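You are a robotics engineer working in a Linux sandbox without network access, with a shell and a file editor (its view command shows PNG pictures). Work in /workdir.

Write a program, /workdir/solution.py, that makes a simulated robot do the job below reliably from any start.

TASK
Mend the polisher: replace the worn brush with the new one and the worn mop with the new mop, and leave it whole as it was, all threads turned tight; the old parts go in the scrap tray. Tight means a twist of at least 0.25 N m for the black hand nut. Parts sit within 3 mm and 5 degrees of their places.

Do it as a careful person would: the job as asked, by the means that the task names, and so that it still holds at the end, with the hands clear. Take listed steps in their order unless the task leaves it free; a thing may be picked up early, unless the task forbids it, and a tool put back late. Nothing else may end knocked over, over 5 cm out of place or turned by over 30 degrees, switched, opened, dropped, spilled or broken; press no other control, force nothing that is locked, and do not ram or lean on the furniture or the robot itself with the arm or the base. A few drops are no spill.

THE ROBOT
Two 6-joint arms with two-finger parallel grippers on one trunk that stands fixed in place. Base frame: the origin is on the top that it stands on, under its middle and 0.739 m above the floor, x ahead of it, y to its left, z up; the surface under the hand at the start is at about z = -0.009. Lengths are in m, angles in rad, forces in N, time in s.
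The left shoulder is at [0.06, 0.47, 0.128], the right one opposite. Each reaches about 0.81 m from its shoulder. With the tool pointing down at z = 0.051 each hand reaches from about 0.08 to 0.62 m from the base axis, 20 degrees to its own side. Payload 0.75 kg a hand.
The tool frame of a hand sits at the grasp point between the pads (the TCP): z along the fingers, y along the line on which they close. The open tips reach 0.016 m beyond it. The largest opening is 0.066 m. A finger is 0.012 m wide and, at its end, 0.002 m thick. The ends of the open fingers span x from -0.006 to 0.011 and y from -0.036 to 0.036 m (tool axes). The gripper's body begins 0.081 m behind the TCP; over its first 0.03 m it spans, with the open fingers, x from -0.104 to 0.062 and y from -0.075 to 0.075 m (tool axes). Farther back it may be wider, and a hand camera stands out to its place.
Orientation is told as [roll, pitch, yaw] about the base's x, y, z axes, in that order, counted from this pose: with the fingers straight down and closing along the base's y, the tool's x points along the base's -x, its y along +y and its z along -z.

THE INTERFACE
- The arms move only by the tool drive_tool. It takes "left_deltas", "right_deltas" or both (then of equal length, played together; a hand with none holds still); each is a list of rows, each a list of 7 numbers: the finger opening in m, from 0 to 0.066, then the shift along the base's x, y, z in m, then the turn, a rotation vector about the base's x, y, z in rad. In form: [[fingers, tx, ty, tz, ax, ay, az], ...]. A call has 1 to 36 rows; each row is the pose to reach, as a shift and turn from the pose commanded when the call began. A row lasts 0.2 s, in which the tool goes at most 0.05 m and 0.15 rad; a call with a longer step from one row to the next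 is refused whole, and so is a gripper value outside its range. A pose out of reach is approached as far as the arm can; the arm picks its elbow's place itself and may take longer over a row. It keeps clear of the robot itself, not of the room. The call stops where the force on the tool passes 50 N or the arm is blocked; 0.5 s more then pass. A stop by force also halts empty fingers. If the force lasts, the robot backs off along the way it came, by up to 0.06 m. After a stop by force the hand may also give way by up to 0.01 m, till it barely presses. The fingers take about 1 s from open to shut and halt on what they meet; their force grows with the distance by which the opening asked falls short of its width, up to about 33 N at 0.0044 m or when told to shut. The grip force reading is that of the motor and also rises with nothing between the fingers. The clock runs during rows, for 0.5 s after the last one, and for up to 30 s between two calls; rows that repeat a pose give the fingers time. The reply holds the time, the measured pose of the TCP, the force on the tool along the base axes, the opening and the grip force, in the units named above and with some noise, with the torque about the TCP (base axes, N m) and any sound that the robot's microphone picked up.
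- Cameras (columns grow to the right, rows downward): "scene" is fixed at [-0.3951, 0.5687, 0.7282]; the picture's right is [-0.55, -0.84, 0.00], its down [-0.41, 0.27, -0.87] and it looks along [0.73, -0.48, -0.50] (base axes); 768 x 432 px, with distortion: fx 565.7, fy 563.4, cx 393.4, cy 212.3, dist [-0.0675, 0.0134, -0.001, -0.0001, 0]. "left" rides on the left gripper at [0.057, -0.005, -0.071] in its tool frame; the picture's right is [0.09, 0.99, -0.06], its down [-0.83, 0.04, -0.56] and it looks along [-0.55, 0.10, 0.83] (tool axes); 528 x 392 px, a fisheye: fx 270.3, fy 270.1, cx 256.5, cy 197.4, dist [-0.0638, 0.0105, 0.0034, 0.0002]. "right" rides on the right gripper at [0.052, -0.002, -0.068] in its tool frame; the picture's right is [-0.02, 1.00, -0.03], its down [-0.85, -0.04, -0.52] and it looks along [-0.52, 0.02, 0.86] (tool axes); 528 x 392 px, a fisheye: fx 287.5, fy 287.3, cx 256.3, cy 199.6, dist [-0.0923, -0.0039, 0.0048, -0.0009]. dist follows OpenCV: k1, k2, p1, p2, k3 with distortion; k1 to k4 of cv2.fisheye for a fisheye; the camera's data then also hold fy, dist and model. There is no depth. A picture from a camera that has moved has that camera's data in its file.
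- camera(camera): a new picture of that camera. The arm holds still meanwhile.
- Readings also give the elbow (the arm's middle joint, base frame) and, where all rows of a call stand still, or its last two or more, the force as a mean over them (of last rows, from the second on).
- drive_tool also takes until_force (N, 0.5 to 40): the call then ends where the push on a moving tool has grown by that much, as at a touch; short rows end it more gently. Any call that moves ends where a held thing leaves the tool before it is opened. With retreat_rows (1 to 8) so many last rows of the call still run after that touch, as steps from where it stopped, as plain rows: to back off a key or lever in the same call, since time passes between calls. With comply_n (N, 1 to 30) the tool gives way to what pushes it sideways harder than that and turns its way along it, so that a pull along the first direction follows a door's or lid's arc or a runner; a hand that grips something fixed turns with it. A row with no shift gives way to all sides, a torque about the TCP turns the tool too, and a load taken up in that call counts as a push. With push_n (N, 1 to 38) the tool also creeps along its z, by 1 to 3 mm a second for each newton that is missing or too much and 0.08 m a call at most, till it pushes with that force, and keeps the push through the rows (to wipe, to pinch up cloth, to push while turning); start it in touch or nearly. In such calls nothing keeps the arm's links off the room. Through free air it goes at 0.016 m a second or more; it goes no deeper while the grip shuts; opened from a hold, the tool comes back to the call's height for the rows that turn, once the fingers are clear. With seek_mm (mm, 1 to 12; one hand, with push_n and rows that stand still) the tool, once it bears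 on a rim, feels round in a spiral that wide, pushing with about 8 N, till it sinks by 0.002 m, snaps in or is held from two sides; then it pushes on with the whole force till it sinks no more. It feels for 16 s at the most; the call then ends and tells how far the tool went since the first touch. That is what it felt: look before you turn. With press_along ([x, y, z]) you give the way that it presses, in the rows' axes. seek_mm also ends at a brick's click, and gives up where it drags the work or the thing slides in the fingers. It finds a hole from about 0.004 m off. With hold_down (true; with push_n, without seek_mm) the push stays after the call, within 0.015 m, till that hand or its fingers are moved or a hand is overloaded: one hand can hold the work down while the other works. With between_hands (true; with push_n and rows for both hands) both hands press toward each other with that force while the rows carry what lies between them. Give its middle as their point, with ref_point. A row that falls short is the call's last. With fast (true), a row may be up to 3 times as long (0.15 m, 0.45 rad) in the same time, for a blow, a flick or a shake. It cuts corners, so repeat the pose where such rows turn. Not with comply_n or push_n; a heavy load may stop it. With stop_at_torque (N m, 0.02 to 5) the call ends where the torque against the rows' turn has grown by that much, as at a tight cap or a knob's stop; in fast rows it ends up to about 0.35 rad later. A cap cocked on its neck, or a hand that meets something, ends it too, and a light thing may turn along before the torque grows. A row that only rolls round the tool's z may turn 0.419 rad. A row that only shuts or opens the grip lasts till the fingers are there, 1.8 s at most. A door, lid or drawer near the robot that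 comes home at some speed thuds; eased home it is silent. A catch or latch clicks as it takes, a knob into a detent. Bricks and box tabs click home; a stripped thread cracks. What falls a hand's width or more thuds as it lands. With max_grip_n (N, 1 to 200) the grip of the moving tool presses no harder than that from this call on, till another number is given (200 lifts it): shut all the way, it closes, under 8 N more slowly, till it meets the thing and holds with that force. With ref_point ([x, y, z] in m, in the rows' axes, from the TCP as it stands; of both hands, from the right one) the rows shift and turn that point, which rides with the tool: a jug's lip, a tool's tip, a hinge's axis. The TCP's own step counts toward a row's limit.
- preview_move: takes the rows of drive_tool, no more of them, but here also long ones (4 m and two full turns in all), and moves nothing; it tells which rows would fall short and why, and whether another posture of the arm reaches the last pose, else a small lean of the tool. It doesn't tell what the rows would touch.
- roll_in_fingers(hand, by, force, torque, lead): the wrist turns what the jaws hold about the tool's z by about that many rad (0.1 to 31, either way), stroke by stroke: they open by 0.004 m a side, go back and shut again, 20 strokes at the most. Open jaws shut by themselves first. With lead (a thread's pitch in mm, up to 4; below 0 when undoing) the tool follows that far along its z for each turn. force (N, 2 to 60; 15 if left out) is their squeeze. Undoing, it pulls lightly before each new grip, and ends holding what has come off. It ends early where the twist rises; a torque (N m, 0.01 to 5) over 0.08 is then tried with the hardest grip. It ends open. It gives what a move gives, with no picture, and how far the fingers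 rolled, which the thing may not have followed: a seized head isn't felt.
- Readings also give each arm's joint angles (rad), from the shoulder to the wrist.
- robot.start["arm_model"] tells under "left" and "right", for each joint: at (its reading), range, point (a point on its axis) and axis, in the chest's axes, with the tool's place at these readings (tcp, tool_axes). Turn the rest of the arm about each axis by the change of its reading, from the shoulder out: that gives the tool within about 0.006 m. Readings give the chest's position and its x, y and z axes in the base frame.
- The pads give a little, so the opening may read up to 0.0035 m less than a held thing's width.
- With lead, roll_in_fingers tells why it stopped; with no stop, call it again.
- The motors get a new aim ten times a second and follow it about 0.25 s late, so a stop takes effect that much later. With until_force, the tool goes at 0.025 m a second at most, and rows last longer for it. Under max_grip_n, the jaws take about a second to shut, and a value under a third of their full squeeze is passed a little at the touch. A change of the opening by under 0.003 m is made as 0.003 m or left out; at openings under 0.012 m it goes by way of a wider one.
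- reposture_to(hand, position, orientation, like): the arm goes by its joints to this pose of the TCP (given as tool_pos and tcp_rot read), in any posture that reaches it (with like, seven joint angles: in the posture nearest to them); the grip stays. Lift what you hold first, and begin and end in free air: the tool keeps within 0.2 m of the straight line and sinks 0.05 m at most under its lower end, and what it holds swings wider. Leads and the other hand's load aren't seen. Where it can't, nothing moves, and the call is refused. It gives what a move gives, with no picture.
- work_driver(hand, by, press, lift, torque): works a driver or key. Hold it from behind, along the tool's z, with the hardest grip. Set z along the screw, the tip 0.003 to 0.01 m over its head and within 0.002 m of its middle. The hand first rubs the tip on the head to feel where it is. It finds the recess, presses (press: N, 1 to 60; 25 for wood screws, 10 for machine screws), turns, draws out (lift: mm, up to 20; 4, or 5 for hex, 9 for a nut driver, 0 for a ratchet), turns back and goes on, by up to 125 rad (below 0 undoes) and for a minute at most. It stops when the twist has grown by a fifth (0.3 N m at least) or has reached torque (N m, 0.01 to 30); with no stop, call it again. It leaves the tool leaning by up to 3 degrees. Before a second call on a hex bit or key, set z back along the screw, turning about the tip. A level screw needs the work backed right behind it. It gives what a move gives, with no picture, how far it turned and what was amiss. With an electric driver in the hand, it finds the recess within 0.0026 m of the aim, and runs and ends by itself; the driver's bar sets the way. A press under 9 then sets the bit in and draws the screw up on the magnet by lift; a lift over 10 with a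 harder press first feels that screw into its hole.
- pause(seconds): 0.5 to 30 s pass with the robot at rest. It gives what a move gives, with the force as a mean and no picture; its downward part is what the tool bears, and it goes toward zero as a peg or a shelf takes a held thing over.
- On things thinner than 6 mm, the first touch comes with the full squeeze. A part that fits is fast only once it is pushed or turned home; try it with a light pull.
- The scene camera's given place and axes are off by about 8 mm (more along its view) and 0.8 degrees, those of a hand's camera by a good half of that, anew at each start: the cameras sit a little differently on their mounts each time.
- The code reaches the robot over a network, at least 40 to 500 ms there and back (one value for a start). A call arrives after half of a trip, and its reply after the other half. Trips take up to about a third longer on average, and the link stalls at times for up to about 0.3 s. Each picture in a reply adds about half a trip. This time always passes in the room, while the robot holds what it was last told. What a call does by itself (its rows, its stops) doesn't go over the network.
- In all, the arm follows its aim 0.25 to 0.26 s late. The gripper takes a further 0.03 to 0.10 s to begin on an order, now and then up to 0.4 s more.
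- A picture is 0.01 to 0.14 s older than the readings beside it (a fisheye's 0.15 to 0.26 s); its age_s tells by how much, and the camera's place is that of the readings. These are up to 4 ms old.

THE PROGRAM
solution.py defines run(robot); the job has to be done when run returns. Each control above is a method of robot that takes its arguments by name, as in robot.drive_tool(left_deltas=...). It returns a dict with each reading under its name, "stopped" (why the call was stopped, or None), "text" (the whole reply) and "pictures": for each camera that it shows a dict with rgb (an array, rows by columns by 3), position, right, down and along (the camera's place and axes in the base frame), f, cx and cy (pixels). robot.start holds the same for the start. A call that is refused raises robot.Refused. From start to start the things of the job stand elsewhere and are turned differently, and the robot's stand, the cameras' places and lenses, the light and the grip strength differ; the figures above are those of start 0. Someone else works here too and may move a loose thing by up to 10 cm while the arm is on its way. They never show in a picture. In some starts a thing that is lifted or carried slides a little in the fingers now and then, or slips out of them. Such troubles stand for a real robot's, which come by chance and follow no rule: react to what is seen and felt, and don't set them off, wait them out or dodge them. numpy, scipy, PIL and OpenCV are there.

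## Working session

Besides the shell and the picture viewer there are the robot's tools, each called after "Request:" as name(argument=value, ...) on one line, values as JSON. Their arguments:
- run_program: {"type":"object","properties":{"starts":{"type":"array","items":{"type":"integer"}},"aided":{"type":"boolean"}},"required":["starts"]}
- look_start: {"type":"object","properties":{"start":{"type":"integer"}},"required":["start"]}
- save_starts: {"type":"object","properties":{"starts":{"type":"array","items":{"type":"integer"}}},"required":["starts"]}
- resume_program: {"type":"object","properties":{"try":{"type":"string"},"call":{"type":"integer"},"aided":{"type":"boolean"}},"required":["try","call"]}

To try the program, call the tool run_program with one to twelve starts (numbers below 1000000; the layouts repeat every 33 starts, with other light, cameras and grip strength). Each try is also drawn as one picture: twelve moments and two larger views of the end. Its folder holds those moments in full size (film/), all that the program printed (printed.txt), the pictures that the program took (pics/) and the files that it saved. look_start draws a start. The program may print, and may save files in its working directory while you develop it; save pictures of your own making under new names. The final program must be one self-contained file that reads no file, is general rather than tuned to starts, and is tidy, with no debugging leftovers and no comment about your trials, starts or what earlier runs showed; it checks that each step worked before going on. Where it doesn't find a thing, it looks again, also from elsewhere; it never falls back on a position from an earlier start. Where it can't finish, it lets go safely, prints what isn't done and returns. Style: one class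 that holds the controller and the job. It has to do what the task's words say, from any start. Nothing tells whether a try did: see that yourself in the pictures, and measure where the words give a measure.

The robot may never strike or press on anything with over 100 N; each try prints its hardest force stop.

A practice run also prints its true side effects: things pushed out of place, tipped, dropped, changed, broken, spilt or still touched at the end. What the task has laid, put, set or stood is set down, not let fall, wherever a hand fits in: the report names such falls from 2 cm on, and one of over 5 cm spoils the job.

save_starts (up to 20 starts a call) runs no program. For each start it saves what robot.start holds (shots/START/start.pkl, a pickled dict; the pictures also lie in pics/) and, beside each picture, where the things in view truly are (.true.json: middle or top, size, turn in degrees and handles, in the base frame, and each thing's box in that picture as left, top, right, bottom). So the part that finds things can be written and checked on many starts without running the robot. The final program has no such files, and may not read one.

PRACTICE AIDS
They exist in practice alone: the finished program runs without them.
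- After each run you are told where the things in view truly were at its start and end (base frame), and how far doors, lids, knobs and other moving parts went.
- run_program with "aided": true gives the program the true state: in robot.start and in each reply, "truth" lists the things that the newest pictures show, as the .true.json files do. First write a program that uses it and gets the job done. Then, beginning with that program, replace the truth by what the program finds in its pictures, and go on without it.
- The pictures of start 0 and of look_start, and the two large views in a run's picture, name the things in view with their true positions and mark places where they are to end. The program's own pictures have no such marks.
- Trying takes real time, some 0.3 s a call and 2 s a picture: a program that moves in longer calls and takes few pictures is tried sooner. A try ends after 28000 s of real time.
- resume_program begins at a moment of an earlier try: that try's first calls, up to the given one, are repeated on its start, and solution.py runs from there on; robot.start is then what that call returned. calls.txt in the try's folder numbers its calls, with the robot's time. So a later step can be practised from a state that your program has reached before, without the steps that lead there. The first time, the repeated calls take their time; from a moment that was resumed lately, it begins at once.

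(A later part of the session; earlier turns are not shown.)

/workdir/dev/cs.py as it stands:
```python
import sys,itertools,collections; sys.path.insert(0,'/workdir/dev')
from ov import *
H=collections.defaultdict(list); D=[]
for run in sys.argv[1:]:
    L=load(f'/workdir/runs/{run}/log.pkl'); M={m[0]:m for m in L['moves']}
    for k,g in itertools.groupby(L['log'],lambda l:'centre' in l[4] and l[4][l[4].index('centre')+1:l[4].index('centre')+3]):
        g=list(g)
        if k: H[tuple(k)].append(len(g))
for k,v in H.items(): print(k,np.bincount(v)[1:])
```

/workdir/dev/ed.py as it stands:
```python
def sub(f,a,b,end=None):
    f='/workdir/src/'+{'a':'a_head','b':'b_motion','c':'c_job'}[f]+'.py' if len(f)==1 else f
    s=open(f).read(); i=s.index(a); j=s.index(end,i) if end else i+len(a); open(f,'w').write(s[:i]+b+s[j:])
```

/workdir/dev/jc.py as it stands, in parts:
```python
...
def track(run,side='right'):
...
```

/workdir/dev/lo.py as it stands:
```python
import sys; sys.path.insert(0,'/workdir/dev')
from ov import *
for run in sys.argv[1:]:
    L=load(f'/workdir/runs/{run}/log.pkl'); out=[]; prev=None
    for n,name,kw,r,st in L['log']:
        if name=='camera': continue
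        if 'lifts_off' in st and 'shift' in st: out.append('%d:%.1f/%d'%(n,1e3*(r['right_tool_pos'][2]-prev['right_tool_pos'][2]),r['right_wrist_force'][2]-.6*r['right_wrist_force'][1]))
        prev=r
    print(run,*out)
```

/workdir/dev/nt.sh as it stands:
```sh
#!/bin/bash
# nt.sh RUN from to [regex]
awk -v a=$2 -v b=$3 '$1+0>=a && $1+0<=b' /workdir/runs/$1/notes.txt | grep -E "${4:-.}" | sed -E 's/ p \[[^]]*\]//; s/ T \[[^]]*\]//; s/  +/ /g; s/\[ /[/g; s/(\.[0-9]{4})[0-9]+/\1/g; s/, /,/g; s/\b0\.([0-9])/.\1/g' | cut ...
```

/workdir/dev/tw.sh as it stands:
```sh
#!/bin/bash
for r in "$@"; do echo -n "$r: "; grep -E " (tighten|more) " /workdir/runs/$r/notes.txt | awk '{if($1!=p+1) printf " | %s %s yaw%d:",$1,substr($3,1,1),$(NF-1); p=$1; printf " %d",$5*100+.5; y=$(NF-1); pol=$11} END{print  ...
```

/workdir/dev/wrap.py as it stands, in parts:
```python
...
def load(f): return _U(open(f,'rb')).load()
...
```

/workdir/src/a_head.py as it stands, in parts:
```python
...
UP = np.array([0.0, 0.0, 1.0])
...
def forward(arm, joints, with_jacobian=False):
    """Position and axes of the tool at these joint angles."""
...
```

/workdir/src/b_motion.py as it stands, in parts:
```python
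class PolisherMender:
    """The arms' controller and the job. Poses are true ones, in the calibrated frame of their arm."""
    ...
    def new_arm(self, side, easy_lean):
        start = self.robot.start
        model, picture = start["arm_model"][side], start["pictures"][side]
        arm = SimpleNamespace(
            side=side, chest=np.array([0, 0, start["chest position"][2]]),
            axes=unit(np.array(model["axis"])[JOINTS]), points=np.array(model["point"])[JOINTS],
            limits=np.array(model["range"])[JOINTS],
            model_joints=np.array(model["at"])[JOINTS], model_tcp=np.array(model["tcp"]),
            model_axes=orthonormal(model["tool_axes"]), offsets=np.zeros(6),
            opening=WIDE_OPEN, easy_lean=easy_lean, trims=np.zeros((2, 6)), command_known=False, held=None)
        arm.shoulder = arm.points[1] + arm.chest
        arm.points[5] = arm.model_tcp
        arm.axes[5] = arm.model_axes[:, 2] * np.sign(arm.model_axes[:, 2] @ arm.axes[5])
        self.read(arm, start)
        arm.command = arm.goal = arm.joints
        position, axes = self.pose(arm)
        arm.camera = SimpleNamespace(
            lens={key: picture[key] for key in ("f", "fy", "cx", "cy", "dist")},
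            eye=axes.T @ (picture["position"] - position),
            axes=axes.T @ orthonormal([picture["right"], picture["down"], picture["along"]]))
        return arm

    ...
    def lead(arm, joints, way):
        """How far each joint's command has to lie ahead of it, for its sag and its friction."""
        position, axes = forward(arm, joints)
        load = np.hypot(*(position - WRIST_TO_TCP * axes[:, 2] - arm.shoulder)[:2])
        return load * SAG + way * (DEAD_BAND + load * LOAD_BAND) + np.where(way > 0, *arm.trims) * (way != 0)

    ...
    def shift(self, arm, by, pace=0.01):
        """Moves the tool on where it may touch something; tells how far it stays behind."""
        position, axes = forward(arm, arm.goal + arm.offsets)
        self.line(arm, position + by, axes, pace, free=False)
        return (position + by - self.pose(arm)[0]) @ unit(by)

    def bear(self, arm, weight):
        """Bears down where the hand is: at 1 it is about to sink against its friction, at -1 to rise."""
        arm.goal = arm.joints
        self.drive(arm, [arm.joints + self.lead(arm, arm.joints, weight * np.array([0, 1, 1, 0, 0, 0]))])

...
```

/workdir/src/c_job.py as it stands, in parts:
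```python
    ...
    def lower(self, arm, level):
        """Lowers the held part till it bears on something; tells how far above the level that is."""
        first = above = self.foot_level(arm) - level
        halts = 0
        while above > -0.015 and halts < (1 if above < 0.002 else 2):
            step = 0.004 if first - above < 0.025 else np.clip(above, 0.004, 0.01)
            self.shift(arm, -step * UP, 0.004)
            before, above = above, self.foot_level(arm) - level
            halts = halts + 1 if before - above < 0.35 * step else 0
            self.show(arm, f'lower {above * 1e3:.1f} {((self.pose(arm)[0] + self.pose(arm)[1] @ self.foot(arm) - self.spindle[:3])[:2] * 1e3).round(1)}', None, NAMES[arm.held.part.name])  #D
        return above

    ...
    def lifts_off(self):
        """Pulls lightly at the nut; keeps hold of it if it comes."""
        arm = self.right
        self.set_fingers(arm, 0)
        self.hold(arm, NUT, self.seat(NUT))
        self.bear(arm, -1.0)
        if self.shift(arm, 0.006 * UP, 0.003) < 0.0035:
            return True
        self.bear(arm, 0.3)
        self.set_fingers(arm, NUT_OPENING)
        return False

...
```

Request:
run_program(starts=[1,6], aided=true)

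```text
start 1: the program ran to its end; ended at 123 s after 88 calls; force stops 0; side effects: bp nut is still touched; picture: runs/022_start1/film.png
truly, at the start (base frame, m): black disc brush middle [0.375, -0.036, 0.099], turned -91.0 degrees; new brush middle [0.292, 0.317, 0.022], turned 133.0 degrees; new mop middle [0.218, 0.175, 0.015], turned 38.0 degrees; steel flange middle [0.375, -0.036, 0.181], turned -91.0 degrees; black hand nut middle [0.375, -0.036, 0.196], turned -91.0 degrees; worn brush middle [0.375, -0.036, 0.131], turned -91.0 degrees; worn mop middle [0.375, -0.036, 0.161], turned -91.0 degrees; scrap top [0.338, -0.331, 0.01], turned 86.0 degrees; scrap tray middle [0.338, -0.331, 0.021], turned 86.0 degrees
truly, at the end (base frame, m): black disc brush middle [0.377, -0.034, 0.1], turned -92.0 degrees; new brush middle [0.292, 0.317, 0.022], turned 133.0 degrees; new mop middle [0.218, 0.175, 0.015], turned 38.0 degrees; steel flange middle [0.377, -0.034, 0.182], turned -92.0 degrees; black hand nut middle [0.377, -0.034, 0.196], turned -119.0 degrees; worn brush middle [0.377, -0.034, 0.132], turned -92.0 degrees; worn mop middle [0.377, -0.034, 0.162], turned -92.0 degrees; scrap top [0.338, -0.331, 0.01], turned 86.0 degrees; shoe polisher middle [0.377, -0.034, 0.104], turned -91.0 degrees; polisher work board middle [0.355, -0.017, 0.002], turned -94.0 degrees; scrap tray middle [0.338, -0.331, 0.021], turned 86.0 degrees; polisher leaflet middle [0.637, 0.282, 0.13], turned -96.0 degrees
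g -0.0 0.181 -91 3 -0.02 | r -0.0 0.181 -91 4 0.23 | r -0.0 0.181 -91 4 0.23 | r -0.0 0.181 -91 3 0.27 | r 0.0 0.181 -91 4 0.27 | r -0.1 0.181 -91 2 0.31 | r -0.1 0.181 -91 4 0.41 | r -0.2 0.181 -91 0 0.39 | r -0.1 0.181 -91 1 0.41 | r -0.1 0.181 -91 0 0.48 | r -0.1 0.181 -92 1 0.54 | r -0.0 0.181 -92 2 0.59 | r -0.2 0.181 -92 2 0.64 | r -0.1 0.181 -92 2 0.72 | r -0.1 0.181 -92 3 0.71 | 
g 0.0 0.181 -92 3 0.01 | b -0.0 0.181 -92 -3 -0.04 | 4 -0.2 0.181 -92 4 0.03 | 8 -0.1 0.181 -92 1 -0.00 | 12 -0.0 0.181 -92 0 -0.01 | 16 0.2 0.181 -92 -3 0.03 | 20 0.3 0.181 -92 -10 0.04 | 24 5.9 0.187 -92 -22 0.02 | 28 0.6 0.182 -92 -26 0.00 | 32 0.8 0.182 -92 -29 -0.04 |

start 6: the program ran to its end; ended at 107 s after 89 calls; force stops 0; side effects: bp nut is still touched; picture: runs/022_start6/film.png
truly, at the start (base frame, m): black disc brush middle [0.317, -0.058, 0.096], turned -91.0 degrees; new brush middle [0.27, 0.15, 0.016], turned 8.0 degrees; new mop middle [0.285, 0.412, 0.006], turned -17.0 degrees; steel flange middle [0.317, -0.058, 0.18], turned -91.0 degrees; black hand nut middle [0.317, -0.058, 0.195], turned 66.0 degrees; worn brush middle [0.317, -0.058, 0.129], turned -91.0 degrees; worn mop middle [0.317, -0.058, 0.16], turned -91.0 degrees; scrap top [0.316, -0.313, 0.004], turned 89.0 degrees; shoe polisher middle [0.317, -0.058, 0.1], turned -91.0 degrees; polisher work board middle [0.304, -0.038, -0.004], turned -90.0 degrees; scrap tray middle [0.316, -0.313, 0.015], turned 89.0 degrees; polisher leaflet middle [0.566, 0.221, 0.124], turned -91.0 degrees
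truly, at the end (base frame, m): black disc brush middle [0.317, -0.058, 0.104], turned -92.0 degrees; new brush middle [0.27, 0.151, 0.016], turned 8.0 degrees; new mop middle [0.285, 0.412, 0.006], turned -17.0 degrees; steel flange middle [0.317, -0.057, 0.188], turned -92.0 degrees; black hand nut middle [0.317, -0.057, 0.203], turned 33.0 degrees; worn brush middle [0.317, -0.058, 0.137], turned -92.0 degrees; worn mop middle [0.317, -0.057, 0.167], turned -92.0 degrees; scrap top [0.317, -0.313, 0.004], turned 89.0 degrees; shoe polisher middle [0.317, -0.058, 0.108], turned -92.0 degrees; polisher work board middle [0.304, -0.038, -0.004], turned -90.0 degrees; scrap tray middle [0.317, -0.313, 0.015], turned 89.0 degrees; polisher leaflet middle [0.566, 0.221, 0.124], turned -91.0 degrees
g -0.1 0.18 -91 5 0.03 | r -0.1 0.18 -91 4 0.03 | r -0.1 0.18 -91 2 0.03 | r -0.2 0.18 -91 0 0.08 | r -0.3 0.18 -91 1 0.09 | r -0.3 0.18 -91 1 0.08 | r -0.1 0.18 -91 1 0.07 | r -0.3 0.18 -91 1 0.08 | r -0.2 0.18 -91 3 0.04 | r -0.1 0.18 -91 4 0.08 | r -0.2 0.18 -91 1 0.05 | r -0.3 0.18 -91 2 0.07 | r -0.3 0.18 -91 1 0.10 | r -0.4 0.18 -91 2 0.05 | r -0.2 0.18 -91 1 0.08 | 
g 0.0 0.18 -91 -3 -0.02 | b 0.0 0.18 -91 -8 0.03 | 4 0.1 0.18 -91 1 0.02 | 8 -0.0 0.18 -91 -2 -0.01 | 12 -0.2 0.18 -91 -3 -0.02 | 16 0.0 0.18 -91 -7 -0.02 | 20 -0.2 0.18 -91 -11 -0.03 | 24 0.3 0.18 -91 -14 0.00 | 28 3.5 0.183 -92 -20 -0.03 | 32 7.9 0.188 -92 -21 -0.03 |
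```

```bash
cd /workdir && python3 - <<'E'
import sys; sys.path.insert(0,'dev')
from ed import sub
sub('c','''        self.bear(arm, -1.0)
        if self.shift(arm, 0.006 * UP, 0.003) < 0.0035:
            return True
''','''        arm.goal = arm.joints
        if self.shift(arm, 0.012 * UP, 0.004) < 0.01:
            return True
''')
sub('c','halts < (1 if above < 0.002 else 2)','halts < (1 if above < 0.002 else 3)')
E
./mk.sh x7; python3 dev/mock.py 17
```

```text
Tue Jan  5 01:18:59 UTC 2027
The polisher is mended.
17 t 873 pics 121 elbow -0.509 on: ['flange', 'hand nut', 'new brush', 'new mop'] rise 0.0 cpu 31
```

Request:
run_program(starts=[3,4,7,9,10,11,12,13], aided=true)

```text
start 3: the program ran to its end; ended at 965 s after 653 calls; force stops 0; side effects: none; picture: runs/023_start3/film.png
truly, at the start (base frame, m): black disc brush middle [0.374, -0.118, 0.098], turned -82.0 degrees; new brush middle [0.29, 0.093, 0.019], turned 167.0 degrees; new mop middle [0.461, 0.296, 0.016], turned 174.0 degrees; steel flange middle [0.374, -0.118, 0.182], turned -82.0 degrees; black hand nut middle [0.374, -0.118, 0.197], turned -82.0 degrees; worn brush middle [0.374, -0.118, 0.131], turned -82.0 degrees; worn mop middle [0.374, -0.118, 0.162], turned -82.0 degrees; scrap top [0.349, -0.405, 0.006], turned -99.0 degrees; shoe polisher middle [0.374, -0.118, 0.102], turned -82.0 degrees; polisher work board middle [0.351, -0.097, -0.002], turned -92.0 degrees; scrap tray middle [0.349, -0.405, 0.016], turned -99.0 degrees
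truly, at the end (base frame, m): black disc brush middle [0.376, -0.119, 0.098], turned -80.0 degrees; new brush middle [0.375, -0.119, 0.131], turned 116.0 degrees; new mop middle [0.375, -0.12, 0.161], turned 89.0 degrees; steel flange middle [0.375, -0.12, 0.182], turned -80.0 degrees; black hand nut middle [0.376, -0.119, 0.197], turned -17.0 degrees; worn brush middle [0.301, -0.398, 0.022], turned -111.0 degrees; worn mop middle [0.404, -0.414, 0.02], turned -120.0 degrees; scrap top [0.349, -0.405, 0.006], turned -99.0 degrees; scrap tray middle [0.349, -0.405, 0.016], turned -99.0 degrees; shoe polisher middle [0.376, -0.119, 0.102], turned -81.0 degrees; polisher work board middle [0.351, -0.097, -0.002], turned -92.0 degrees; polisher leaflet middle [0.628, 0.186, 0.126], turned -92.0 degrees
The polisher is mended.

start 4: the program ran to its end; ended at 929 s after 705 calls; force stops 0; side effects: none; picture: runs/023_start4/film.png
truly, at the start (base frame, m): black disc brush middle [0.361, -0.009, 0.097], turned -93.0 degrees; new brush middle [0.324, 0.136, 0.02], turned 80.0 degrees; new mop middle [0.285, 0.419, 0.009], turned 98.0 degrees; steel flange middle [0.361, -0.009, 0.179], turned -93.0 degrees; black hand nut middle [0.361, -0.009, 0.196], turned 22.0 degrees; worn brush middle [0.361, -0.009, 0.129], turned -93.0 degrees; worn mop middle [0.361, -0.009, 0.159], turned -93.0 degrees; scrap top [0.32, -0.308, 0.008], turned 82.0 degrees; shoe polisher middle [0.361, -0.009, 0.101], turned -93.0 degrees; polisher work board middle [0.351, -0.009, 0.0], turned -93.0 degrees; scrap tray middle [0.32, -0.308, 0.018], turned 82.0 degrees
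truly, at the end (base frame, m): black disc brush middle [0.356, 0.0, 0.097], turned -101.0 degrees; new brush middle [0.356, 0.0, 0.129], turned 4.0 degrees; new mop middle [0.356, 0.0, 0.159], turned -19.0 degrees; steel flange middle [0.356, 0.0, 0.179], turned 176.0 degrees; black hand nut middle [0.356, 0.0, 0.194], turned -96.0 degrees; worn brush middle [0.281, -0.293, 0.024], turned -114.0 degrees; worn mop middle [0.382, -0.321, 0.022], turned -125.0 degrees; scrap top [0.321, -0.307, 0.008], turned 82.0 degrees; scrap tray middle [0.321, -0.307, 0.018], turned 82.0 degrees; polisher leaflet middle [0.623, 0.242, 0.128], turned -93.0 degrees
Trouble: stopped in row 4 (right hand): the arm was blocked (upper arm on something outside); the commanded pose is now the measured one.
The polisher is mended.

start 7: the program ran to its end; ended at 989 s after 738 calls; force stops 0; side effects: none; picture: runs/023_start7/film.png
truly, at the start (base frame, m): black disc brush middle [0.377, -0.035, 0.096], turned -96.0 degrees; new brush middle [0.334, 0.186, 0.018], turned -169.0 degrees; new mop middle [0.276, 0.291, 0.016], turned 2.0 degrees; steel flange middle [0.377, -0.035, 0.179], turned -96.0 degrees; black hand nut middle [0.377, -0.035, 0.197], turned -29.0 degrees; worn brush middle [0.377, -0.035, 0.129], turned -96.0 degrees; worn mop middle [0.377, -0.035, 0.159], turned -96.0 degrees; scrap top [0.367, -0.324, 0.006], turned 79.0 degrees; scrap tray middle [0.367, -0.324, 0.016], turned 79.0 degrees
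truly, at the end (base frame, m): new mop middle [0.378, -0.033, 0.159], turned 38.0 degrees; steel flange middle [0.378, -0.033, 0.179], turned -157.0 degrees; black hand nut middle [0.378, -0.033, 0.194], turned -15.0 degrees; worn brush middle [0.326, -0.308, 0.022], turned -122.0 degrees; worn mop middle [0.424, -0.341, 0.02], turned -133.0 degrees; scrap top [0.368, -0.323, 0.006], turned 79.0 degrees; scrap tray middle [0.368, -0.323, 0.016], turned 79.0 degrees; polisher leaflet middle [0.632, 0.263, 0.126], turned -89.0 degrees; shoe polisher middle [0.378, -0.033, 0.1], turned -96.0 degrees
The polisher is mended.

start 9: the program ran to its end; ended at 1110 s after 792 calls; force stops 0; side effects: none; picture: runs/023_start9/film.png
truly, at the start (base frame, m): black disc brush middle [0.363, -0.042, 0.109], turned -80.0 degrees; new brush middle [0.237, 0.094, 0.025], turned 147.0 degrees; new mop middle [0.168, 0.251, 0.022], turned 32.0 degrees; steel flange middle [0.363, -0.042, 0.197], turned -80.0 degrees; black hand nut middle [0.363, -0.042, 0.213], turned -80.0 degrees; worn brush middle [0.363, -0.042, 0.143], turned -80.0 degrees; worn mop middle [0.363, -0.042, 0.176], turned -80.0 degrees; scrap top [0.397, -0.34, 0.011], turned 114.0 degrees; shoe polisher middle [0.363, -0.042, 0.113], turned -80.0 degrees; polisher work board middle [0.345, -0.05, 0.003], turned -83.0 degrees; polisher leaflet middle [0.579, 0.249, 0.132], turned -82.0 degrees; scrap tray middle [0.397, -0.34, 0.021], turned 114.0 degrees
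truly, at the end (base frame, m): black disc brush middle [0.341, -0.028, 0.109], turned -79.0 degrees; new brush middle [0.341, -0.028, 0.143], turned 103.0 degrees; new mop middle [0.341, -0.029, 0.175], turned 127.0 degrees; steel flange middle [0.341, -0.029, 0.197], turned 151.0 degrees; black hand nut middle [0.341, -0.028, 0.213], turned 27.0 degrees; worn brush middle [0.362, -0.352, 0.029], turned -115.0 degrees; worn mop middle [0.458, -0.312, 0.027], turned -113.0 degrees; scrap top [0.398, -0.339, 0.011], turned 114.0 degrees; scrap tray middle [0.398, -0.339, 0.021], turned 114.0 degrees; polisher leaflet middle [0.579, 0.249, 0.132], turned -82.0 degrees; shoe polisher middle [0.341, -0.028, 0.113], turned -79.0 degrees; polisher work board middle [0.345, -0.049, 0.003], turned -83.0 degrees
Trouble: the nut isn't on the spindle.
The polisher is mended.

start 10: the program ran to its end; ended at 904 s after 636 calls; force stops 0; side effects: none; picture: runs/023_start10/film.png
truly, at the start (base frame, m): black disc brush middle [0.358, -0.058, 0.1], turned -88.0 degrees; new brush middle [0.375, 0.124, 0.022], turned -8.0 degrees; new mop middle [0.256, 0.234, 0.02], turned 133.0 degrees; steel flange middle [0.358, -0.058, 0.182], turned -88.0 degrees; black hand nut middle [0.358, -0.058, 0.196], turned -88.0 degrees; worn brush middle [0.358, -0.058, 0.132], turned -88.0 degrees; worn mop middle [0.358, -0.058, 0.162], turned -88.0 degrees; scrap top [0.356, -0.335, 0.01], turned 107.0 degrees; shoe polisher middle [0.358, -0.058, 0.104], turned -88.0 degrees; polisher work board middle [0.348, -0.059, 0.001], turned -88.0 degrees; scrap tray middle [0.356, -0.335, 0.02], turned 107.0 degrees; polisher leaflet middle [0.588, 0.25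, 0.13], turned -88.0 degrees
truly, at the end (base frame, m): black disc brush middle [0.359, -0.058, 0.1], turned -88.0 degrees; new brush middle [0.135, 0.011, 0.013], turned -35.0 degrees; new mop middle [0.256, 0.235, 0.02], turned 133.0 degrees; steel flange middle [0.104, -0.1, 0.003], turned -59.0 degrees; black hand nut middle [0.124, -0.164, 0.006], turned 41.0 degrees; worn brush middle [0.317, -0.344, 0.026], turned -117.0 degrees; worn mop middle [0.417, -0.32, 0.024], turned -120.0 degrees; scrap top [0.357, -0.334, 0.01], turned 107.0 degrees; scrap tray middle [0.357, -0.334, 0.02], turned 107.0 degrees; polisher leaflet middle [0.588, 0.25, 0.13], turned -88.0 degrees; shoe polisher middle [0.358, -0.058, 0.104], turned -88.0 degrees; polisher work board middle [0.349, -0.058, 0.001], turned -88.0 degrees
Trouble: the new brush slipped out of the fingers.
Trouble: the new brush slipped out of the fingers.
Trouble: the new brush doesn't go down the spindle.
Trouble: the new brush doesn't go down the spindle.
Not done: put the new brush on; put the new mop on; put the flange on; screw the hand nut on tight.

start 11: the program ran to its end; ended at 1271 s after 839 calls; force stops 3, the hardest at 50 N; side effects: none; picture: runs/023_start11/film.png
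truly, at the start (base frame, m): black disc brush middle [0.348, -0.065, 0.1], turned -92.0 degrees; new brush middle [0.328, 0.132, 0.024], turned -176.0 degrees; new mop middle [0.254, 0.355, 0.017], turned 100.0 degrees; steel flange middle [0.348, -0.065, 0.182], turned -92.0 degrees; black hand nut middle [0.348, -0.065, 0.197], turned 163.0 degrees; worn brush middle [0.348, -0.065, 0.132], turned -92.0 degrees; worn mop middle [0.348, -0.065, 0.162], turned -92.0 degrees; scrap top [0.328, -0.381, 0.012], turned 86.0 degrees; shoe polisher middle [0.348, -0.065, 0.104], turned -92.0 degrees; polisher work board middle [0.338, -0.064, 0.003], turned -92.0 degrees; scrap tray middle [0.328, -0.381, 0.022], turned 86.0 degrees
truly, at the end (base frame, m): black disc brush middle [0.349, -0.061, 0.1], turned -93.0 degrees; new brush middle [0.349, -0.061, 0.132], turned 122.0 degrees; new mop middle [0.349, -0.061, 0.161], turned 24.0 degrees; steel flange middle [0.349, -0.062, 0.181], turned -99.0 degrees; black hand nut middle [0.349, -0.061, 0.196], turned -115.0 degrees; worn brush middle [0.284, -0.375, 0.028], turned -133.0 degrees; worn mop middle [0.391, -0.384, 0.026], turned -132.0 degrees; scrap top [0.333, -0.379, 0.012], turned 86.0 degrees; scrap tray middle [0.333, -0.379, 0.022], turned 86.0 degrees; shoe polisher middle [0.349, -0.061, 0.104], turned -93.0 degrees; polisher work board middle [0.339, -0.064, 0.003], turned -92.0 degrees; polisher leaflet middle [0.615, 0.157, 0.132], turned -91.0 degrees
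Trouble: stopped in row 2 (right hand): the force on the tool passed its limit at 50 N (the readings are from after the stop); the commanded pose is now the measured one.
Trouble: stopped in row 2 (right hand): the force on the tool passed its limit at 50 N (the readings are from after the stop); the commanded pose is now the measured one.
Trouble: stopped in row 2 (right hand): the force on the tool passed its limit at 50 N (the readings are from after the stop); the commanded pose is now the measured one.
Trouble: the scrap tray isn't to be seen.
Trouble: the new mop slipped out of the fingers.
Trouble: the flange slipped out of the fingers.
Not done: put the worn brush in the tray.

start 12: the program ran to its end; ended at 744 s after 598 calls; force stops 0; side effects: none; picture: runs/023_start12/film.png
truly, at the start (base frame, m): black disc brush middle [0.382, -0.038, 0.105], turned -90.0 degrees; new brush middle [0.356, 0.126, 0.023], turned -103.0 degrees; new mop middle [0.199, 0.384, 0.012], turned -88.0 degrees; steel flange middle [0.382, -0.038, 0.192], turned -90.0 degrees; black hand nut middle [0.382, -0.038, 0.21], turned 141.0 degrees; worn brush middle [0.382, -0.038, 0.139], turned -90.0 degrees; worn mop middle [0.382, -0.038, 0.171], turned -90.0 degrees; scrap top [0.401, -0.337, 0.01], turned 97.0 degrees; scrap tray middle [0.401, -0.337, 0.02], turned 97.0 degrees; polisher leaflet middle [0.579, 0.277, 0.13], turned -83.0 degrees
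truly, at the end (base frame, m): black disc brush middle [0.383, -0.038, 0.105], turned -90.0 degrees; new brush middle [0.382, -0.037, 0.139], turned -150.0 degrees; new mop middle [0.382, -0.037, 0.17], turned -161.0 degrees; steel flange middle [0.383, -0.037, 0.192], turned -98.0 degrees; black hand nut middle [0.059, -0.192, 0.007], turned -131.0 degrees; worn brush middle [0.344, -0.342, 0.027], turned -120.0 degrees; worn mop middle [0.449, -0.336, 0.025], turned -124.0 degrees; scrap top [0.401, -0.337, 0.01], turned 97.0 degrees; scrap tray middle [0.401, -0.337, 0.02], turned 97.0 degrees; polisher leaflet middle [0.579, 0.277, 0.13], turned -83.0 degrees; shoe polisher middle [0.383, -0.038, 0.109], turned -90.0 degrees; polisher work board middle [0.36, -0.048, 0.002], turned -84.0 degrees
Trouble: the fingers didn't get the hand nut.
Trouble: the nut isn't on the spindle.
Trouble: the nut isn't on the spindle.
Trouble: the nut isn't on the spindle.
Not done: screw the hand nut on tight.

start 13: the program ran to its end; ended at 1232 s after 712 calls; force stops 0; side effects: none; picture: runs/023_start13/film.png
truly, at the start (base frame, m): black disc brush middle [0.357, -0.046, 0.103], turned -82.0 degrees; new brush middle [0.297, 0.09, 0.023], turned 128.0 degrees; new mop middle [0.383, 0.401, 0.012], turned -31.0 degrees; steel flange middle [0.357, -0.046, 0.189], turned -82.0 degrees; black hand nut middle [0.357, -0.046, 0.204], turned -82.0 degrees; worn brush middle [0.357, -0.046, 0.137], turned -82.0 degrees; worn mop middle [0.357, -0.046, 0.168], turned -82.0 degrees; scrap top [0.381, -0.35, 0.01], turned 92.0 degrees; shoe polisher middle [0.357, -0.046, 0.108], turned -82.0 degrees; polisher work board middle [0.358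, -0.055, 0.001], turned -87.0 degrees; scrap tray middle [0.381, -0.35, 0.02], turned 92.0 degrees; polisher leaflet middle [0.599, 0.279, 0.13], turned -85.0 degrees
truly, at the end (base frame, m): black disc brush middle [0.358, -0.044, 0.103], turned -83.0 degrees; new brush middle [0.358, -0.044, 0.137], turned 76.0 degrees; new mop middle [0.358, -0.044, 0.168], turned -133.0 degrees; steel flange middle [0.358, -0.044, 0.189], turned -91.0 degrees; black hand nut middle [0.358, -0.044, 0.204], turned 14.0 degrees; worn brush middle [0.336, -0.357, 0.027], turned -115.0 degrees; worn mop middle [0.436, -0.353, 0.025], turned -121.0 degrees; scrap top [0.382, -0.349, 0.01], turned 92.0 degrees; scrap tray middle [0.382, -0.349, 0.02], turned 92.0 degrees; polisher leaflet middle [0.599, 0.279, 0.13], turned -85.0 degrees; shoe polisher middle [0.358, -0.044, 0.108], turned -83.0 degrees; polisher work board middle [0.359, -0.054, 0.001], turned -87.0 degrees
The polisher is mended.
```

```bash
cd /workdir
for s in 4 9 10 11 12; do echo "== $s"; grep -E "TROUBLE|CHECKPOINT (rem|mount|hand|fast|at)" runs/023_start$s/notes.txt | sed -E "s/CHECKPOINT //; s/ [0-9:]{8}$//; s/[][']//g" | awk '{$2=""; print}' | cut -c1-50 | tr '\n' ';'; echo; done
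```

```text
== 4
47  TROUBLE stopped in row 4 (right hand): the arm;183  remove hand nut;219  remove flange;256  remove worn mop;297  remove worn brush;334  handed;386  mount new brush;421  handed;467  mount new mop;509  mount flange;548  at nut;697  fasten hand nut;
== 9
168  remove hand nut;204  remove flange;242  remove worn mop;283  remove worn brush;320  handed;387  mount new brush;424  handed;473  mount new mop;508  mount flange;558  at nut;705  TROUBLE the nut isnt on the spindle;742  at nut;784  fasten hand nut;
== 10
145  remove hand nut;180  remove flange;217  remove worn mop;258  remove worn brush;286  TROUBLE the new brush slipped out of the fing;331  TROUBLE the new brush slipped out of the fing;383  handed;491  TROUBLE the new brush doesnt go down the spin;621  TROUBLE the new brush doesnt go down the spin;
== 11
203  remove hand nut;239  remove flange;279  remove worn mop;314  TROUBLE stopped in row 2 (right hand): the fo;325  TROUBLE stopped in row 2 (right hand): the fo;336  TROUBLE stopped in row 2 (right hand): the fo;375  TROUBLE the scrap tray isnt to be seen;424  handed;472  mount new brush;515  handed;535  TROUBLE the new mop slipped out of the finger;587  mount new mop;601  TROUBLE the flange slipped out of the fingers;652  mount flange;696  at nut;831  fasten hand nut;
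== 12
165  remove hand nut;200  remove flange;238  remove worn mop;281  remove worn brush;316  handed;367  mount new brush;406  handed;454  mount new mop;496  mount flange;508  TROUBLE the fingers didnt get the hand nut;534  TROUBLE the nut isnt on the spindle;561  TROUBLE the nut isnt on the spindle;590  TROUBLE the nut isnt on the spindle;
```

```bash
cd /workdir && cat > dev/mv.py <<'E'
# when did a thing move: mv.py RUN name [thr]
import sys; sys.path.insert(0,'/workdir/dev')
from ov import *
L=load(f'/workdir/runs/{sys.argv[1]}/log.pkl'); last=None; thr=float(sys.argv[3]) if len(sys.argv)>3 else .0019
for n,name,kw,r,st in L['log']:
    for t in r.get('truth') or []:
        if t['name']==sys.argv[2]:
            p=np.r_[t['centre'],t['yaw']*1e-3]
            if last is None or np.abs(p-last).max()>thr: print(n,[b for b in st if b not in('drive','follow','route','line','look')][:3],t['centre'],t['yaw'],t['tilt']); last=p
E
python3 dev/mv.py 023_start4 'black disc brush'; echo; python3 dev/mv.py 023_start9 'black disc brush'; echo;  python3 dev/mv.py 023_start11 'black disc brush'
```

```text
1 ['command_pose', 'survey', 'attempt'] [0.361, -0.009, 0.097] -93.0 0
610 ['roll', 'stroke', 'run_nut_down'] [0.359, -0.005, 0.097] -96.0 0
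618 ['roll', 'stroke', 'run_nut_down'] [0.356, 0.0, 0.097] -101.0 0

1 ['command_pose', 'survey', 'attempt'] [0.363, -0.042, 0.109] -80.0 0
677 ['bear', 'stroke', 'run_nut_down'] [0.361, -0.041, 0.109] -79.0 0
700 ['roll', 'stroke', 'run_nut_down'] [0.355, -0.038, 0.109] -74.0 1
701 ['bear', 'stroke', 'run_nut_down'] [0.351, -0.036, 0.109] -71.0 0
704 ['roll', 'face_nut', 'run_nut_down'] [0.356, -0.023, 0.118] -74.0 7
706 ['bear', 'let_go', 'free_hands'] [0.353, -0.021, 0.118] -76.0 7
708 ['let_go', 'free_hands', 'attempt'] [0.351, -0.02, 0.118] -78.0 7
710 ['bear', 'let_go', 'free_hands'] [0.351, -0.024, 0.116] -79.0 6
711 ['set_fingers', 'let_go', 'free_hands'] [0.349, -0.022, 0.116] -79.0 6
712 ['let_go', 'free_hands', 'attempt'] [0.341, -0.028, 0.109] -80.0 0

1 ['command_pose', 'survey', 'attempt'] [0.348, -0.065, 0.1] -92.0 0
177 ['shift', 'lifts_off', 'unscrew_nut'] [0.349, -0.063, 0.1] -92.0 0
781 ['roll', 'stroke', 'run_nut_down'] [0.349, -0.061, 0.1] -93.0 0
```

```bash
cd /workdir && dev/nt.sh 023_start4 540 690 'stroke|STOP' | cut -c1-125; echo; dev/nt.sh 023_start9 550 780 'stroke|STOP' | cut -c1-125; dev/tw.sh 023_start{3,4,7,9,11,13}
```

```text
552 730.0 stroke 1.63 twist .04 q6 .81 rise 6.5 pol -93.0 F [-1.5 -1.2 7. ] gap .0333 [.361,-.009,.201] [.192,.21] -38.0 0
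560 741.2 stroke 1.63 twist .04 q6 .81 rise 6.1 pol -93.0 F [-4.2 -6.2 3.6] gap .0318 [.361,-.009,.201] [.192,.21] -131.0 0
570 753.5 stroke 1.63 twist .05 q6 .81 rise 5.6 pol -93.0 F [-3.9 -7.1 1. ] gap .0328 [.361,-.009,.2] [.191,.209] 129.0 0
582 768.1 stroke 1.63 twist .04 q6 .81 rise 5.5 pol -93.0 F [-2.3 -1.2 5.9] gap .0332 [.361,-.008,.2] [.191,.209] 36.0 0
590 781.5 stroke 5.80 twist .05 q6 2.89 rise 4.9 pol -93.0 F [-5.1 -6.2 1.1] gap .0287 [.361,-.008,.199] [.19,.208] 74.0 0
599 798.8 stroke 5.80 twist .09 q6 2.90 rise 4.3 pol -94.0 F [-11. -17.7 -.9] gap .0291 [.361,-.007,.197] [.188,.206] 110.0 0
610 817.7 stroke 5.80 twist .08 q6 2.90 rise 3.7 pol -96.0 F [-8.9 -11.2 -.1] gap .0319 [.359,-.005,.196] [.187,.205] 144.0 0
618 832.2 STOP stopped in row 11 (right hand): the torque grew by the amount asked; the commanded pose is now the measured on
618 832.2 stroke 5.80 twist -.10 q6 1.07 rise 1.0 pol -100.0 F [.5 -1.6 1.6] gap .0295 [.355,.0,.195] [.186,.204] -71.0 0
641 860.5 stroke 5.80 twist .04 q6 2.89 rise .3 pol -100.0 F [7.5 10.1 14. ] gap .0319 [.356,.0,.194] [.185,.203] -37.0 0
649 872.2 STOP stopped in row 4 (right hand): the torque grew by the amount asked; the commanded pose is now the measured one
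649 872.2 stroke 5.80 twist -.23 q6 -1.82 rise -.9 pol -100.0 F [-.8 -1.3 .8] gap .0324 [.356,.0,.194] [.185,.203] -86.0 0

562 803.5 stroke 2.40 twist .05 q6 1.19 rise 6.8 pol -80.0 F [-.9 .3 7. ] gap .0343 [.363,-.042,.221] [.211,.23] 21.0 0
572 816.5 stroke 2.40 twist .04 q6 1.19 rise 6.3 pol -80.0 F [7.5 10.8 16.2] gap .0347 [.363,-.042,.22] [.21,.23] -120.0 0
582 833.0 stroke 5.80 twist .03 q6 2.89 rise 5.5 pol -80.0 F [-4.3 -6.1 .5] gap .0312 [.364,-.042,.219] [.209,.228] -78.0 0
593 851.0 stroke 5.80 twist .04 q6 2.89 rise 4.0 pol -80.0 F [9.3 13.3 15.1] gap .0312 [.364,-.042,.217] [.208,.227] -42.0 0
603 870.2 stroke 5.80 twist .15 q6 2.88 rise 3.2 pol -80.0 F [-11.8 -15.9 -.9] gap .0312 [.364,-.041,.216] [.206,.226] -6.0 0
614 888.8 stroke 5.80 twist .12 q6 2.89 rise 1.7 pol -80.0 F [-12. -15.4 -.1] gap .0316 [.364,-.041,.215] [.205,.224] 30.0 0
623 904.3 stroke 5.80 twist .12 q6 2.88 rise .6 pol -80.0 F [-10.3 -13.8 .6] gap .0343 [.364,-.041,.213] [.204,.223] 66.0 0
632 917.4 STOP stopped in row 3 (right hand): the torque grew by the amount asked; the commanded pose is now the measured one
632 917.4 stroke 5.80 twist -.06 q6 -2.30 rise -.2 pol -80.0 F [-3.6 -5. -.3] gap .0347 [.364,-.041,.213] [.203,.223] 40.0 0
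655 944.3 STOP stopped in row 2 (right hand): the torque grew by the amount asked; the commanded pose is now the measured one
655 944.3 stroke 5.80 twist -.16 q6 -2.84 rise -.2 pol -80.0 F [-.1 -.6 .4] gap .0331 [.364,-.041,.213] [.203,.223] 40.0 0
676 969.9 STOP stopped in row 2 (right hand): the torque grew by the amount asked; the commanded pose is now the measured one
676 969.9 stroke 5.80 twist -.27 q6 -2.81 rise -.3 pol -80.0 F [-2. -1.7 -1.9] gap .0343 [.362,-.041,.213] [.204,.223] 41.0 0
700 998.0 STOP stopped in row 2 (right hand): the torque grew by the amount asked; the commanded pose is now the measured one
700 998.0 stroke 5.80 twist -.17 q6 -2.82 rise -.4 pol -74.0 F [-5.2 -4.3 -5. ] gap .0343 [.354,-.039,.214] [.204,.224] 41.0 
746 1058.3 STOP stopped in row 2 (right hand): the torque grew by the amount asked; the commanded pose is now the measured on
746 1058.3 stroke 5.80 twist -.29 q6 -2.74 rise -.2 pol -79.0 F [-6.8 -10.1 -3.4] gap .0347 [.341,-.028,.213] [.203,.223] 28.
023_start3:  | 614 t yaw-12: 12 29 52 46 54 54 | 628 t yaw-16: 12 36 56 57 -> yaw -17.0 pol -81.0
023_start4:  | 629 t yaw-72: 8 9 7 7 | 661 t yaw-86: 14 30 39 35 40 42 46 45 48 51 53 | 678 t yaw-94: 19 43 52 52 54 -> yaw -96.0 pol -100.0
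023_start7:  | 649 t yaw-79: 5 8 11 1 | 673 t yaw6: 19 15 21 16 | 699 t yaw-11: 24 39 45 53 59 | 711 t yaw-14: 17 40 57 57 -> yaw -15.0 pol -96.0
023_start9:  | 643 t yaw40: 11 26 1 9 | 665 t yaw40: 11 26 3 11 | 686 t yaw42: 12 19 27 9 | 757 t yaw28: 14 39 57 55 | 768 t yaw27: 16 38 53 65 -> yaw 27.0 pol -79.0
023_start11:  | 789 t yaw-99: 19 26 26 25 28 31 27 35 35 41 40 33 | 810 t yaw-109: 20 33 46 44 42 42 49 53 55 -> yaw -115.0 pol -93.0
023_start13:  | 673 t yaw16: 13 39 47 49 50 61 | 685 t yaw15: 18 37 42 43 50 56 -> yaw 14.0 pol -83.0
```

```bash
cd /workdir && cat > dev/nu.py <<'E'
# hand relative to the nut per call
import sys; sys.path.insert(0,'/workdir/dev')
from jc import *
run=sys.argv[1]; a,out=track(run); L=load(f'/workdir/runs/{run}/log.pkl'); I=lambda x:np.round(np.asarray(x)*1e3).astype(int)
v=[v for v in L['views'] if v['by'][-1]=='face_nut'][1]; off=v['spindle'][:2]-v['truth']['black hand nut']['centre'][:2]
v0=v; nut=None
for o in out:
    for t in o.r['truth']:
        if t['name']=='black hand nut': nut=t
    if int(sys.argv[2])<=o.n<=int(sys.argv[3]):
        p,R=forward(a,o.q+a.offsets); c=np.array(nut['centre'])+np.r_[off,0]; pc,Rc=forward(a,o.qc+a.offsets-PolisherMender.lead(a,o.q,np.zeros(6)))
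        print(o.n,o.by[:5].ljust(5),'nut',I(R.T@(c-p)),'pull',I(pc-p),'q6 %.2f'%o.q[5],'gap %.1f'%(o.r['right_finger_gap']*1e3),I(nut['centre']),int(nut['yaw']),'q3 %.2f q5 %.2f'%(o.q[2],o.q[4]))
E
python3 dev/nu.py 023_start9 620 704 | grep -v centr | sed 's/  */ /g; s/\[ /[/g'
```

```text
620 roll nut [0 1 18] pull [-1 -1 7] q6 -2.90 gap 48.4 [364 -41 215] 30 q3 0.48 q5 1.94
621 set_f nut [1 1 24] pull [0 0 1] q6 -2.90 gap 35.1 [364 -41 215] 30 q3 0.46 q5 1.95
622 bear nut [1 1 24] pull [1 1 -14] q6 -2.90 gap 35.1 [364 -41 215] 31 q3 0.47 q5 1.95
623 roll nut [0 1 19] pull [0 0 -8] q6 2.88 gap 34.3 [364 -41 213] 66 q3 0.48 q5 1.94
624 bear nut [0 1 19] pull [0 0 0] q6 2.88 gap 34.3 [364 -41 213] 66 q3 0.49 q5 1.93
625 set_f nut [0 1 16] pull [0 0 4] q6 2.88 gap 48.4 [364 -41 213] 66 q3 0.51 q5 1.92
626 roll nut [0 -1 23] pull [0 0 -3] q6 -0.00 gap 48.4 [364 -41 213] 66 q3 0.48 q5 1.93
628 shift nut [0 0 11] pull [-2 -2 7] q6 -0.00 gap 48.4 [364 -41 213] 66 q3 0.59 q5 1.86
629 roll nut [1 0 10] pull [-1 -1 8] q6 -2.90 gap 48.4 [364 -41 213] 66 q3 0.63 q5 1.83
630 set_f nut [2 1 10] pull [-1 -1 8] q6 -2.90 gap 35.5 [364 -41 213] 66 q3 0.63 q5 1.84
631 bear nut [2 1 10] pull [0 0 -14] q6 -2.90 gap 35.5 [364 -41 213] 66 q3 0.63 q5 1.84
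632 roll nut [3 0 7] pull [-9223372036854775808 -9223372036854775808 -9223372036854775808] q6 -2.30 gap 34.7 [364 -41 213] 40 q3 0.64 q5 1.83
633 bear nut [3 0 7] pull [-9223372036854775808 -9223372036854775808 -9223372036854775808] q6 -2.30 gap 34.3 [364 -41 213] 40 q3 0.64 q5 1.83
634 set_f nut [1 1 12] pull [-9223372036854775808 -9223372036854775808 -9223372036854775808] q6 -2.31 gap 47.6 [364 -41 213] 40 q3 0.63 q5 1.83
635 comma nut [1 3 11] pull [-1 -1 0] q6 -2.31 gap 47.6 [364 -41 213] 40 q3 0.63 q5 1.82
636 roll nut [1 -2 13] pull [-1 -1 -2] q6 -0.00 gap 47.6 [364 -41 213] 40 q3 0.62 q5 1.83
638 shift nut [1 -2 10] pull [-2 -2 8] q6 -0.00 gap 47.6 [364 -41 213] 40 q3 0.65 q5 1.81
641 set_f nut [0 -1 11] pull [0 -2 7] q6 0.00 gap 35.5 [364 -41 213] 40 q3 0.65 q5 1.81
642 bear nut [0 -1 11] pull [0 -1 -28] q6 0.00 gap 35.5 [364 -41 213] 40 q3 0.67 q5 1.80
643 roll nut [0 -1 11] pull [0 0 -28] q6 0.01 gap 35.5 [364 -41 213] 40 q3 0.67 q5 1.80
644 roll nut [0 -1 11] pull [0 -1 -28] q6 0.01 gap 35.5 [364 -41 213] 40 q3 0.67 q5 1.80
645 roll nut [0 -1 10] pull [0 -1 -27] q6 0.05 gap 34.7 [364 -41 213] 40 q3 0.65 q5 1.82
646 roll nut [-1 -1 10] pull [0 -1 -27] q6 0.07 gap 34.7 [364 -41 213] 40 q3 0.65 q5 1.82
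647 bear nut [-1 -1 10] pull [0 0 0] q6 0.07 gap 34.7 [364 -41 213] 40 q3 0.62 q5 1.84
648 set_f nut [0 -1 12] pull [-1 0 -2] q6 0.07 gap 47.6 [364 -41 213] 40 q3 0.62 q5 1.84
649 roll nut [2 -1 8] pull [-2 -2 1] q6 0.00 gap 47.6 [364 -41 213] 40 q3 0.63 q5 1.82
652 roll nut [1 1 3] pull [-1 -2 7] q6 -2.90 gap 47.6 [364 -41 213] 40 q3 0.65 q5 1.82
653 set_f nut [1 1 3] pull [-2 -1 7] q6 -2.90 gap 33.5 [364 -41 213] 40 q3 0.65 q5 1.82
654 bear nut [1 1 3] pull [0 -1 -14] q6 -2.90 gap 33.5 [364 -41 213] 40 q3 0.65 q5 1.82
655 roll nut [1 1 0] pull [-9223372036854775808 -9223372036854775808 -9223372036854775808] q6 -2.84 gap 33.1 [364 -41 213] 40 q3 0.65 q5 1.82
656 bear nut [1 1 0] pull [-9223372036854775808 -9223372036854775808 -9223372036854775808] q6 -2.84 gap 33.1 [364 -41 213] 40 q3 0.65 q5 1.82
657 set_f nut [1 1 2] pull [-9223372036854775808 -9223372036854775808 -9223372036854775808] q6 -2.85 gap 48.0 [364 -41 213] 40 q3 0.65 q5 1.82
658 comma nut [0 1 2] pull [-1 -1 0] q6 -2.85 gap 48.0 [364 -41 213] 40 q3 0.65 q5 1.81
659 roll nut [1 -1 5] pull [-1 -1 -3] q6 -0.00 gap 48.0 [364 -41 213] 40 q3 0.64 q5 1.82
661 shift nut [2 -1 10] pull [0 0 -4] q6 -0.00 gap 48.0 [364 -41 213] 40 q3 0.60 q5 1.84
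663 set_f nut [-1 -1 10] pull [1 1 -4] q6 -0.00 gap 35.5 [364 -41 213] 40 q3 0.60 q5 1.86
664 bear nut [0 -1 10] pull [0 -1 -28] q6 -0.00 gap 35.5 [364 -41 213] 40 q3 0.61 q5 1.85
665 roll nut [0 -1 10] pull [0 0 -28] q6 -0.00 gap 35.5 [364 -41 213] 40 q3 0.61 q5 1.85
666 roll nut [0 -1 10] pull [0 0 -28] q6 0.00 gap 35.5 [364 -41 213] 40 q3 0.61 q5 1.84
667 roll nut [-1 -1 9] pull [0 0 -27] q6 0.04 gap 35.1 [364 -41 213] 40 q3 0.62 q5 1.84
668 roll nut [-1 -1 9] pull [0 0 -27] q6 0.06 gap 34.7 [364 -41 213] 40 q3 0.62 q5 1.85
669 bear nut [-1 -1 9] pull [0 0 0] q6 0.07 gap 34.7 [364 -41 213] 40 q3 0.61 q5 1.85
670 set_f nut [0 -1 9] pull [0 -1 0] q6 0.06 gap 48.0 [364 -41 213] 40 q3 0.61 q5 1.85
671 roll nut [0 -1 10] pull [-1 0 -1] q6 0.00 gap 48.0 [364 -41 213] 40 q3 0.61 q5 1.85
673 roll nut [0 1 11] pull [-1 -1 -2] q6 -2.90 gap 48.0 [364 -41 213] 40 q3 0.61 q5 1.85
674 set_f nut [0 1 8] pull [-1 -1 1] q6 -2.90 gap 34.3 [364 -41 213] 40 q3 0.62 q5 1.83
675 bear nut [-1 1 8] pull [0 0 -14] q6 -2.90 gap 34.3 [364 -41 213] 40 q3 0.62 q5 1.83
676 roll nut [-6 1 6] pull [-9223372036854775808 -9223372036854775808 -9223372036854775808] q6 -2.81 gap 34.3 [362 -41 213] 41 q3 0.62 q5 1.82
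677 bear nut [-5 1 7] pull [-9223372036854775808 -9223372036854775808 -9223372036854775808] q6 -2.83 gap 34.3 [361 -41 214] 42 q3 0.61 q5 1.83
678 set_f nut [-4 -1 9] pull [-9223372036854775808 -9223372036854775808 -9223372036854775808] q6 -2.85 gap 48.0 [361 -40 213] 42 q3 0.60 q5 1.84
679 comma nut [-4 -1 10] pull [0 0 -1] q6 -2.85 gap 48.0 [361 -40 213] 42 q3 0.61 q5 1.83
680 roll nut [5 2 13] pull [-1 0 -4] q6 -0.00 gap 48.0 [361 -40 213] 42 q3 0.59 q5 1.84
684 set_f nut [1 -1 10] pull [-2 0 -1] q6 -0.00 gap 35.1 [361 -40 213] 42 q3 0.60 q5 1.85
685 bear nut [1 -2 9] pull [0 0 -28] q6 -0.00 gap 35.1 [361 -40 213] 42 q3 0.62 q5 1.84
686 roll nut [1 -1 9] pull [0 0 -28] q6 0.00 gap 35.1 [361 -40 213] 42 q3 0.62 q5 1.84
687 roll nut [1 -1 9] pull [0 0 -28] q6 0.01 gap 35.1 [361 -40 213] 42 q3 0.62 q5 1.84
688 roll nut [1 -1 9] pull [0 0 -28] q6 0.02 gap 35.1 [361 -40 213] 42 q3 0.62 q5 1.84
689 roll nut [0 -1 8] pull [0 0 -27] q6 0.07 gap 34.7 [361 -40 213] 42 q3 0.61 q5 1.85
690 bear nut [0 -1 9] pull [0 0 0] q6 0.07 gap 34.3 [361 -40 213] 42 q3 0.60 q5 1.86
691 set_f nut [3 -2 7] pull [-1 -2 1] q6 0.07 gap 47.6 [361 -40 213] 42 q3 0.60 q5 1.85
692 roll nut [2 -1 7] pull [-1 -1 1] q6 -0.00 gap 47.6 [361 -40 213] 42 q3 0.60 q5 1.85
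694 shift nut [3 -1 9] pull [0 1 -3] q6 -0.00 gap 47.6 [361 -40 213] 42 q3 0.58 q5 1.86
697 roll nut [0 1 7] pull [-1 -1 -1] q6 -2.90 gap 47.6 [361 -40 213] 42 q3 0.54 q5 1.90
698 set_f nut [0 1 7] pull [-1 -1 -1] q6 -2.91 gap 34.7 [361 -40 213] 42 q3 0.54 q5 1.90
699 bear nut [0 2 7] pull [0 0 -14] q6 -2.91 gap 34.7 [361 -40 213] 42 q3 0.55 q5 1.90
700 roll nut [-8 1 6] pull [-9223372036854775808 -9223372036854775808 -9223372036854775808] q6 -2.82 gap 34.3 [354 -39 214] 41 q3 0.54 q5 1.88
701 bear nut [-7 2 5] pull [-9223372036854775808 -9223372036854775808 -9223372036854775808] q6 -2.85 gap 33.9 [351 -37 214] 43 q3 0.54 q5 1.89
702 set_f nut [-8 -6 10] pull [-9223372036854775808 -9223372036854775808 -9223372036854775808] q6 -2.85 gap 48.0 [351 -35 213] 43 q3 0.54 q5 1.89
703 comma nut [-8 -6 10] pull [0 0 0] q6 -2.85 gap 48.0 [351 -35 213] 43 q3 0.55 q5 1.88
704 roll nut [-24 23 13] pull [-6 9 -10] q6 -0.04 gap 47.6 [364 -12 222] 40 q3 0.51 q5 1.92/workdir/dev/nu.py:4: RuntimeWarning: invalid value encountered in cast
  run=sys.argv[1]; a,out=track(run); L=load(f'/workdir/runs/{run}/log.pkl'); I=lambda x:np.round(np.asarray(x)*1e3).astype(int)
```

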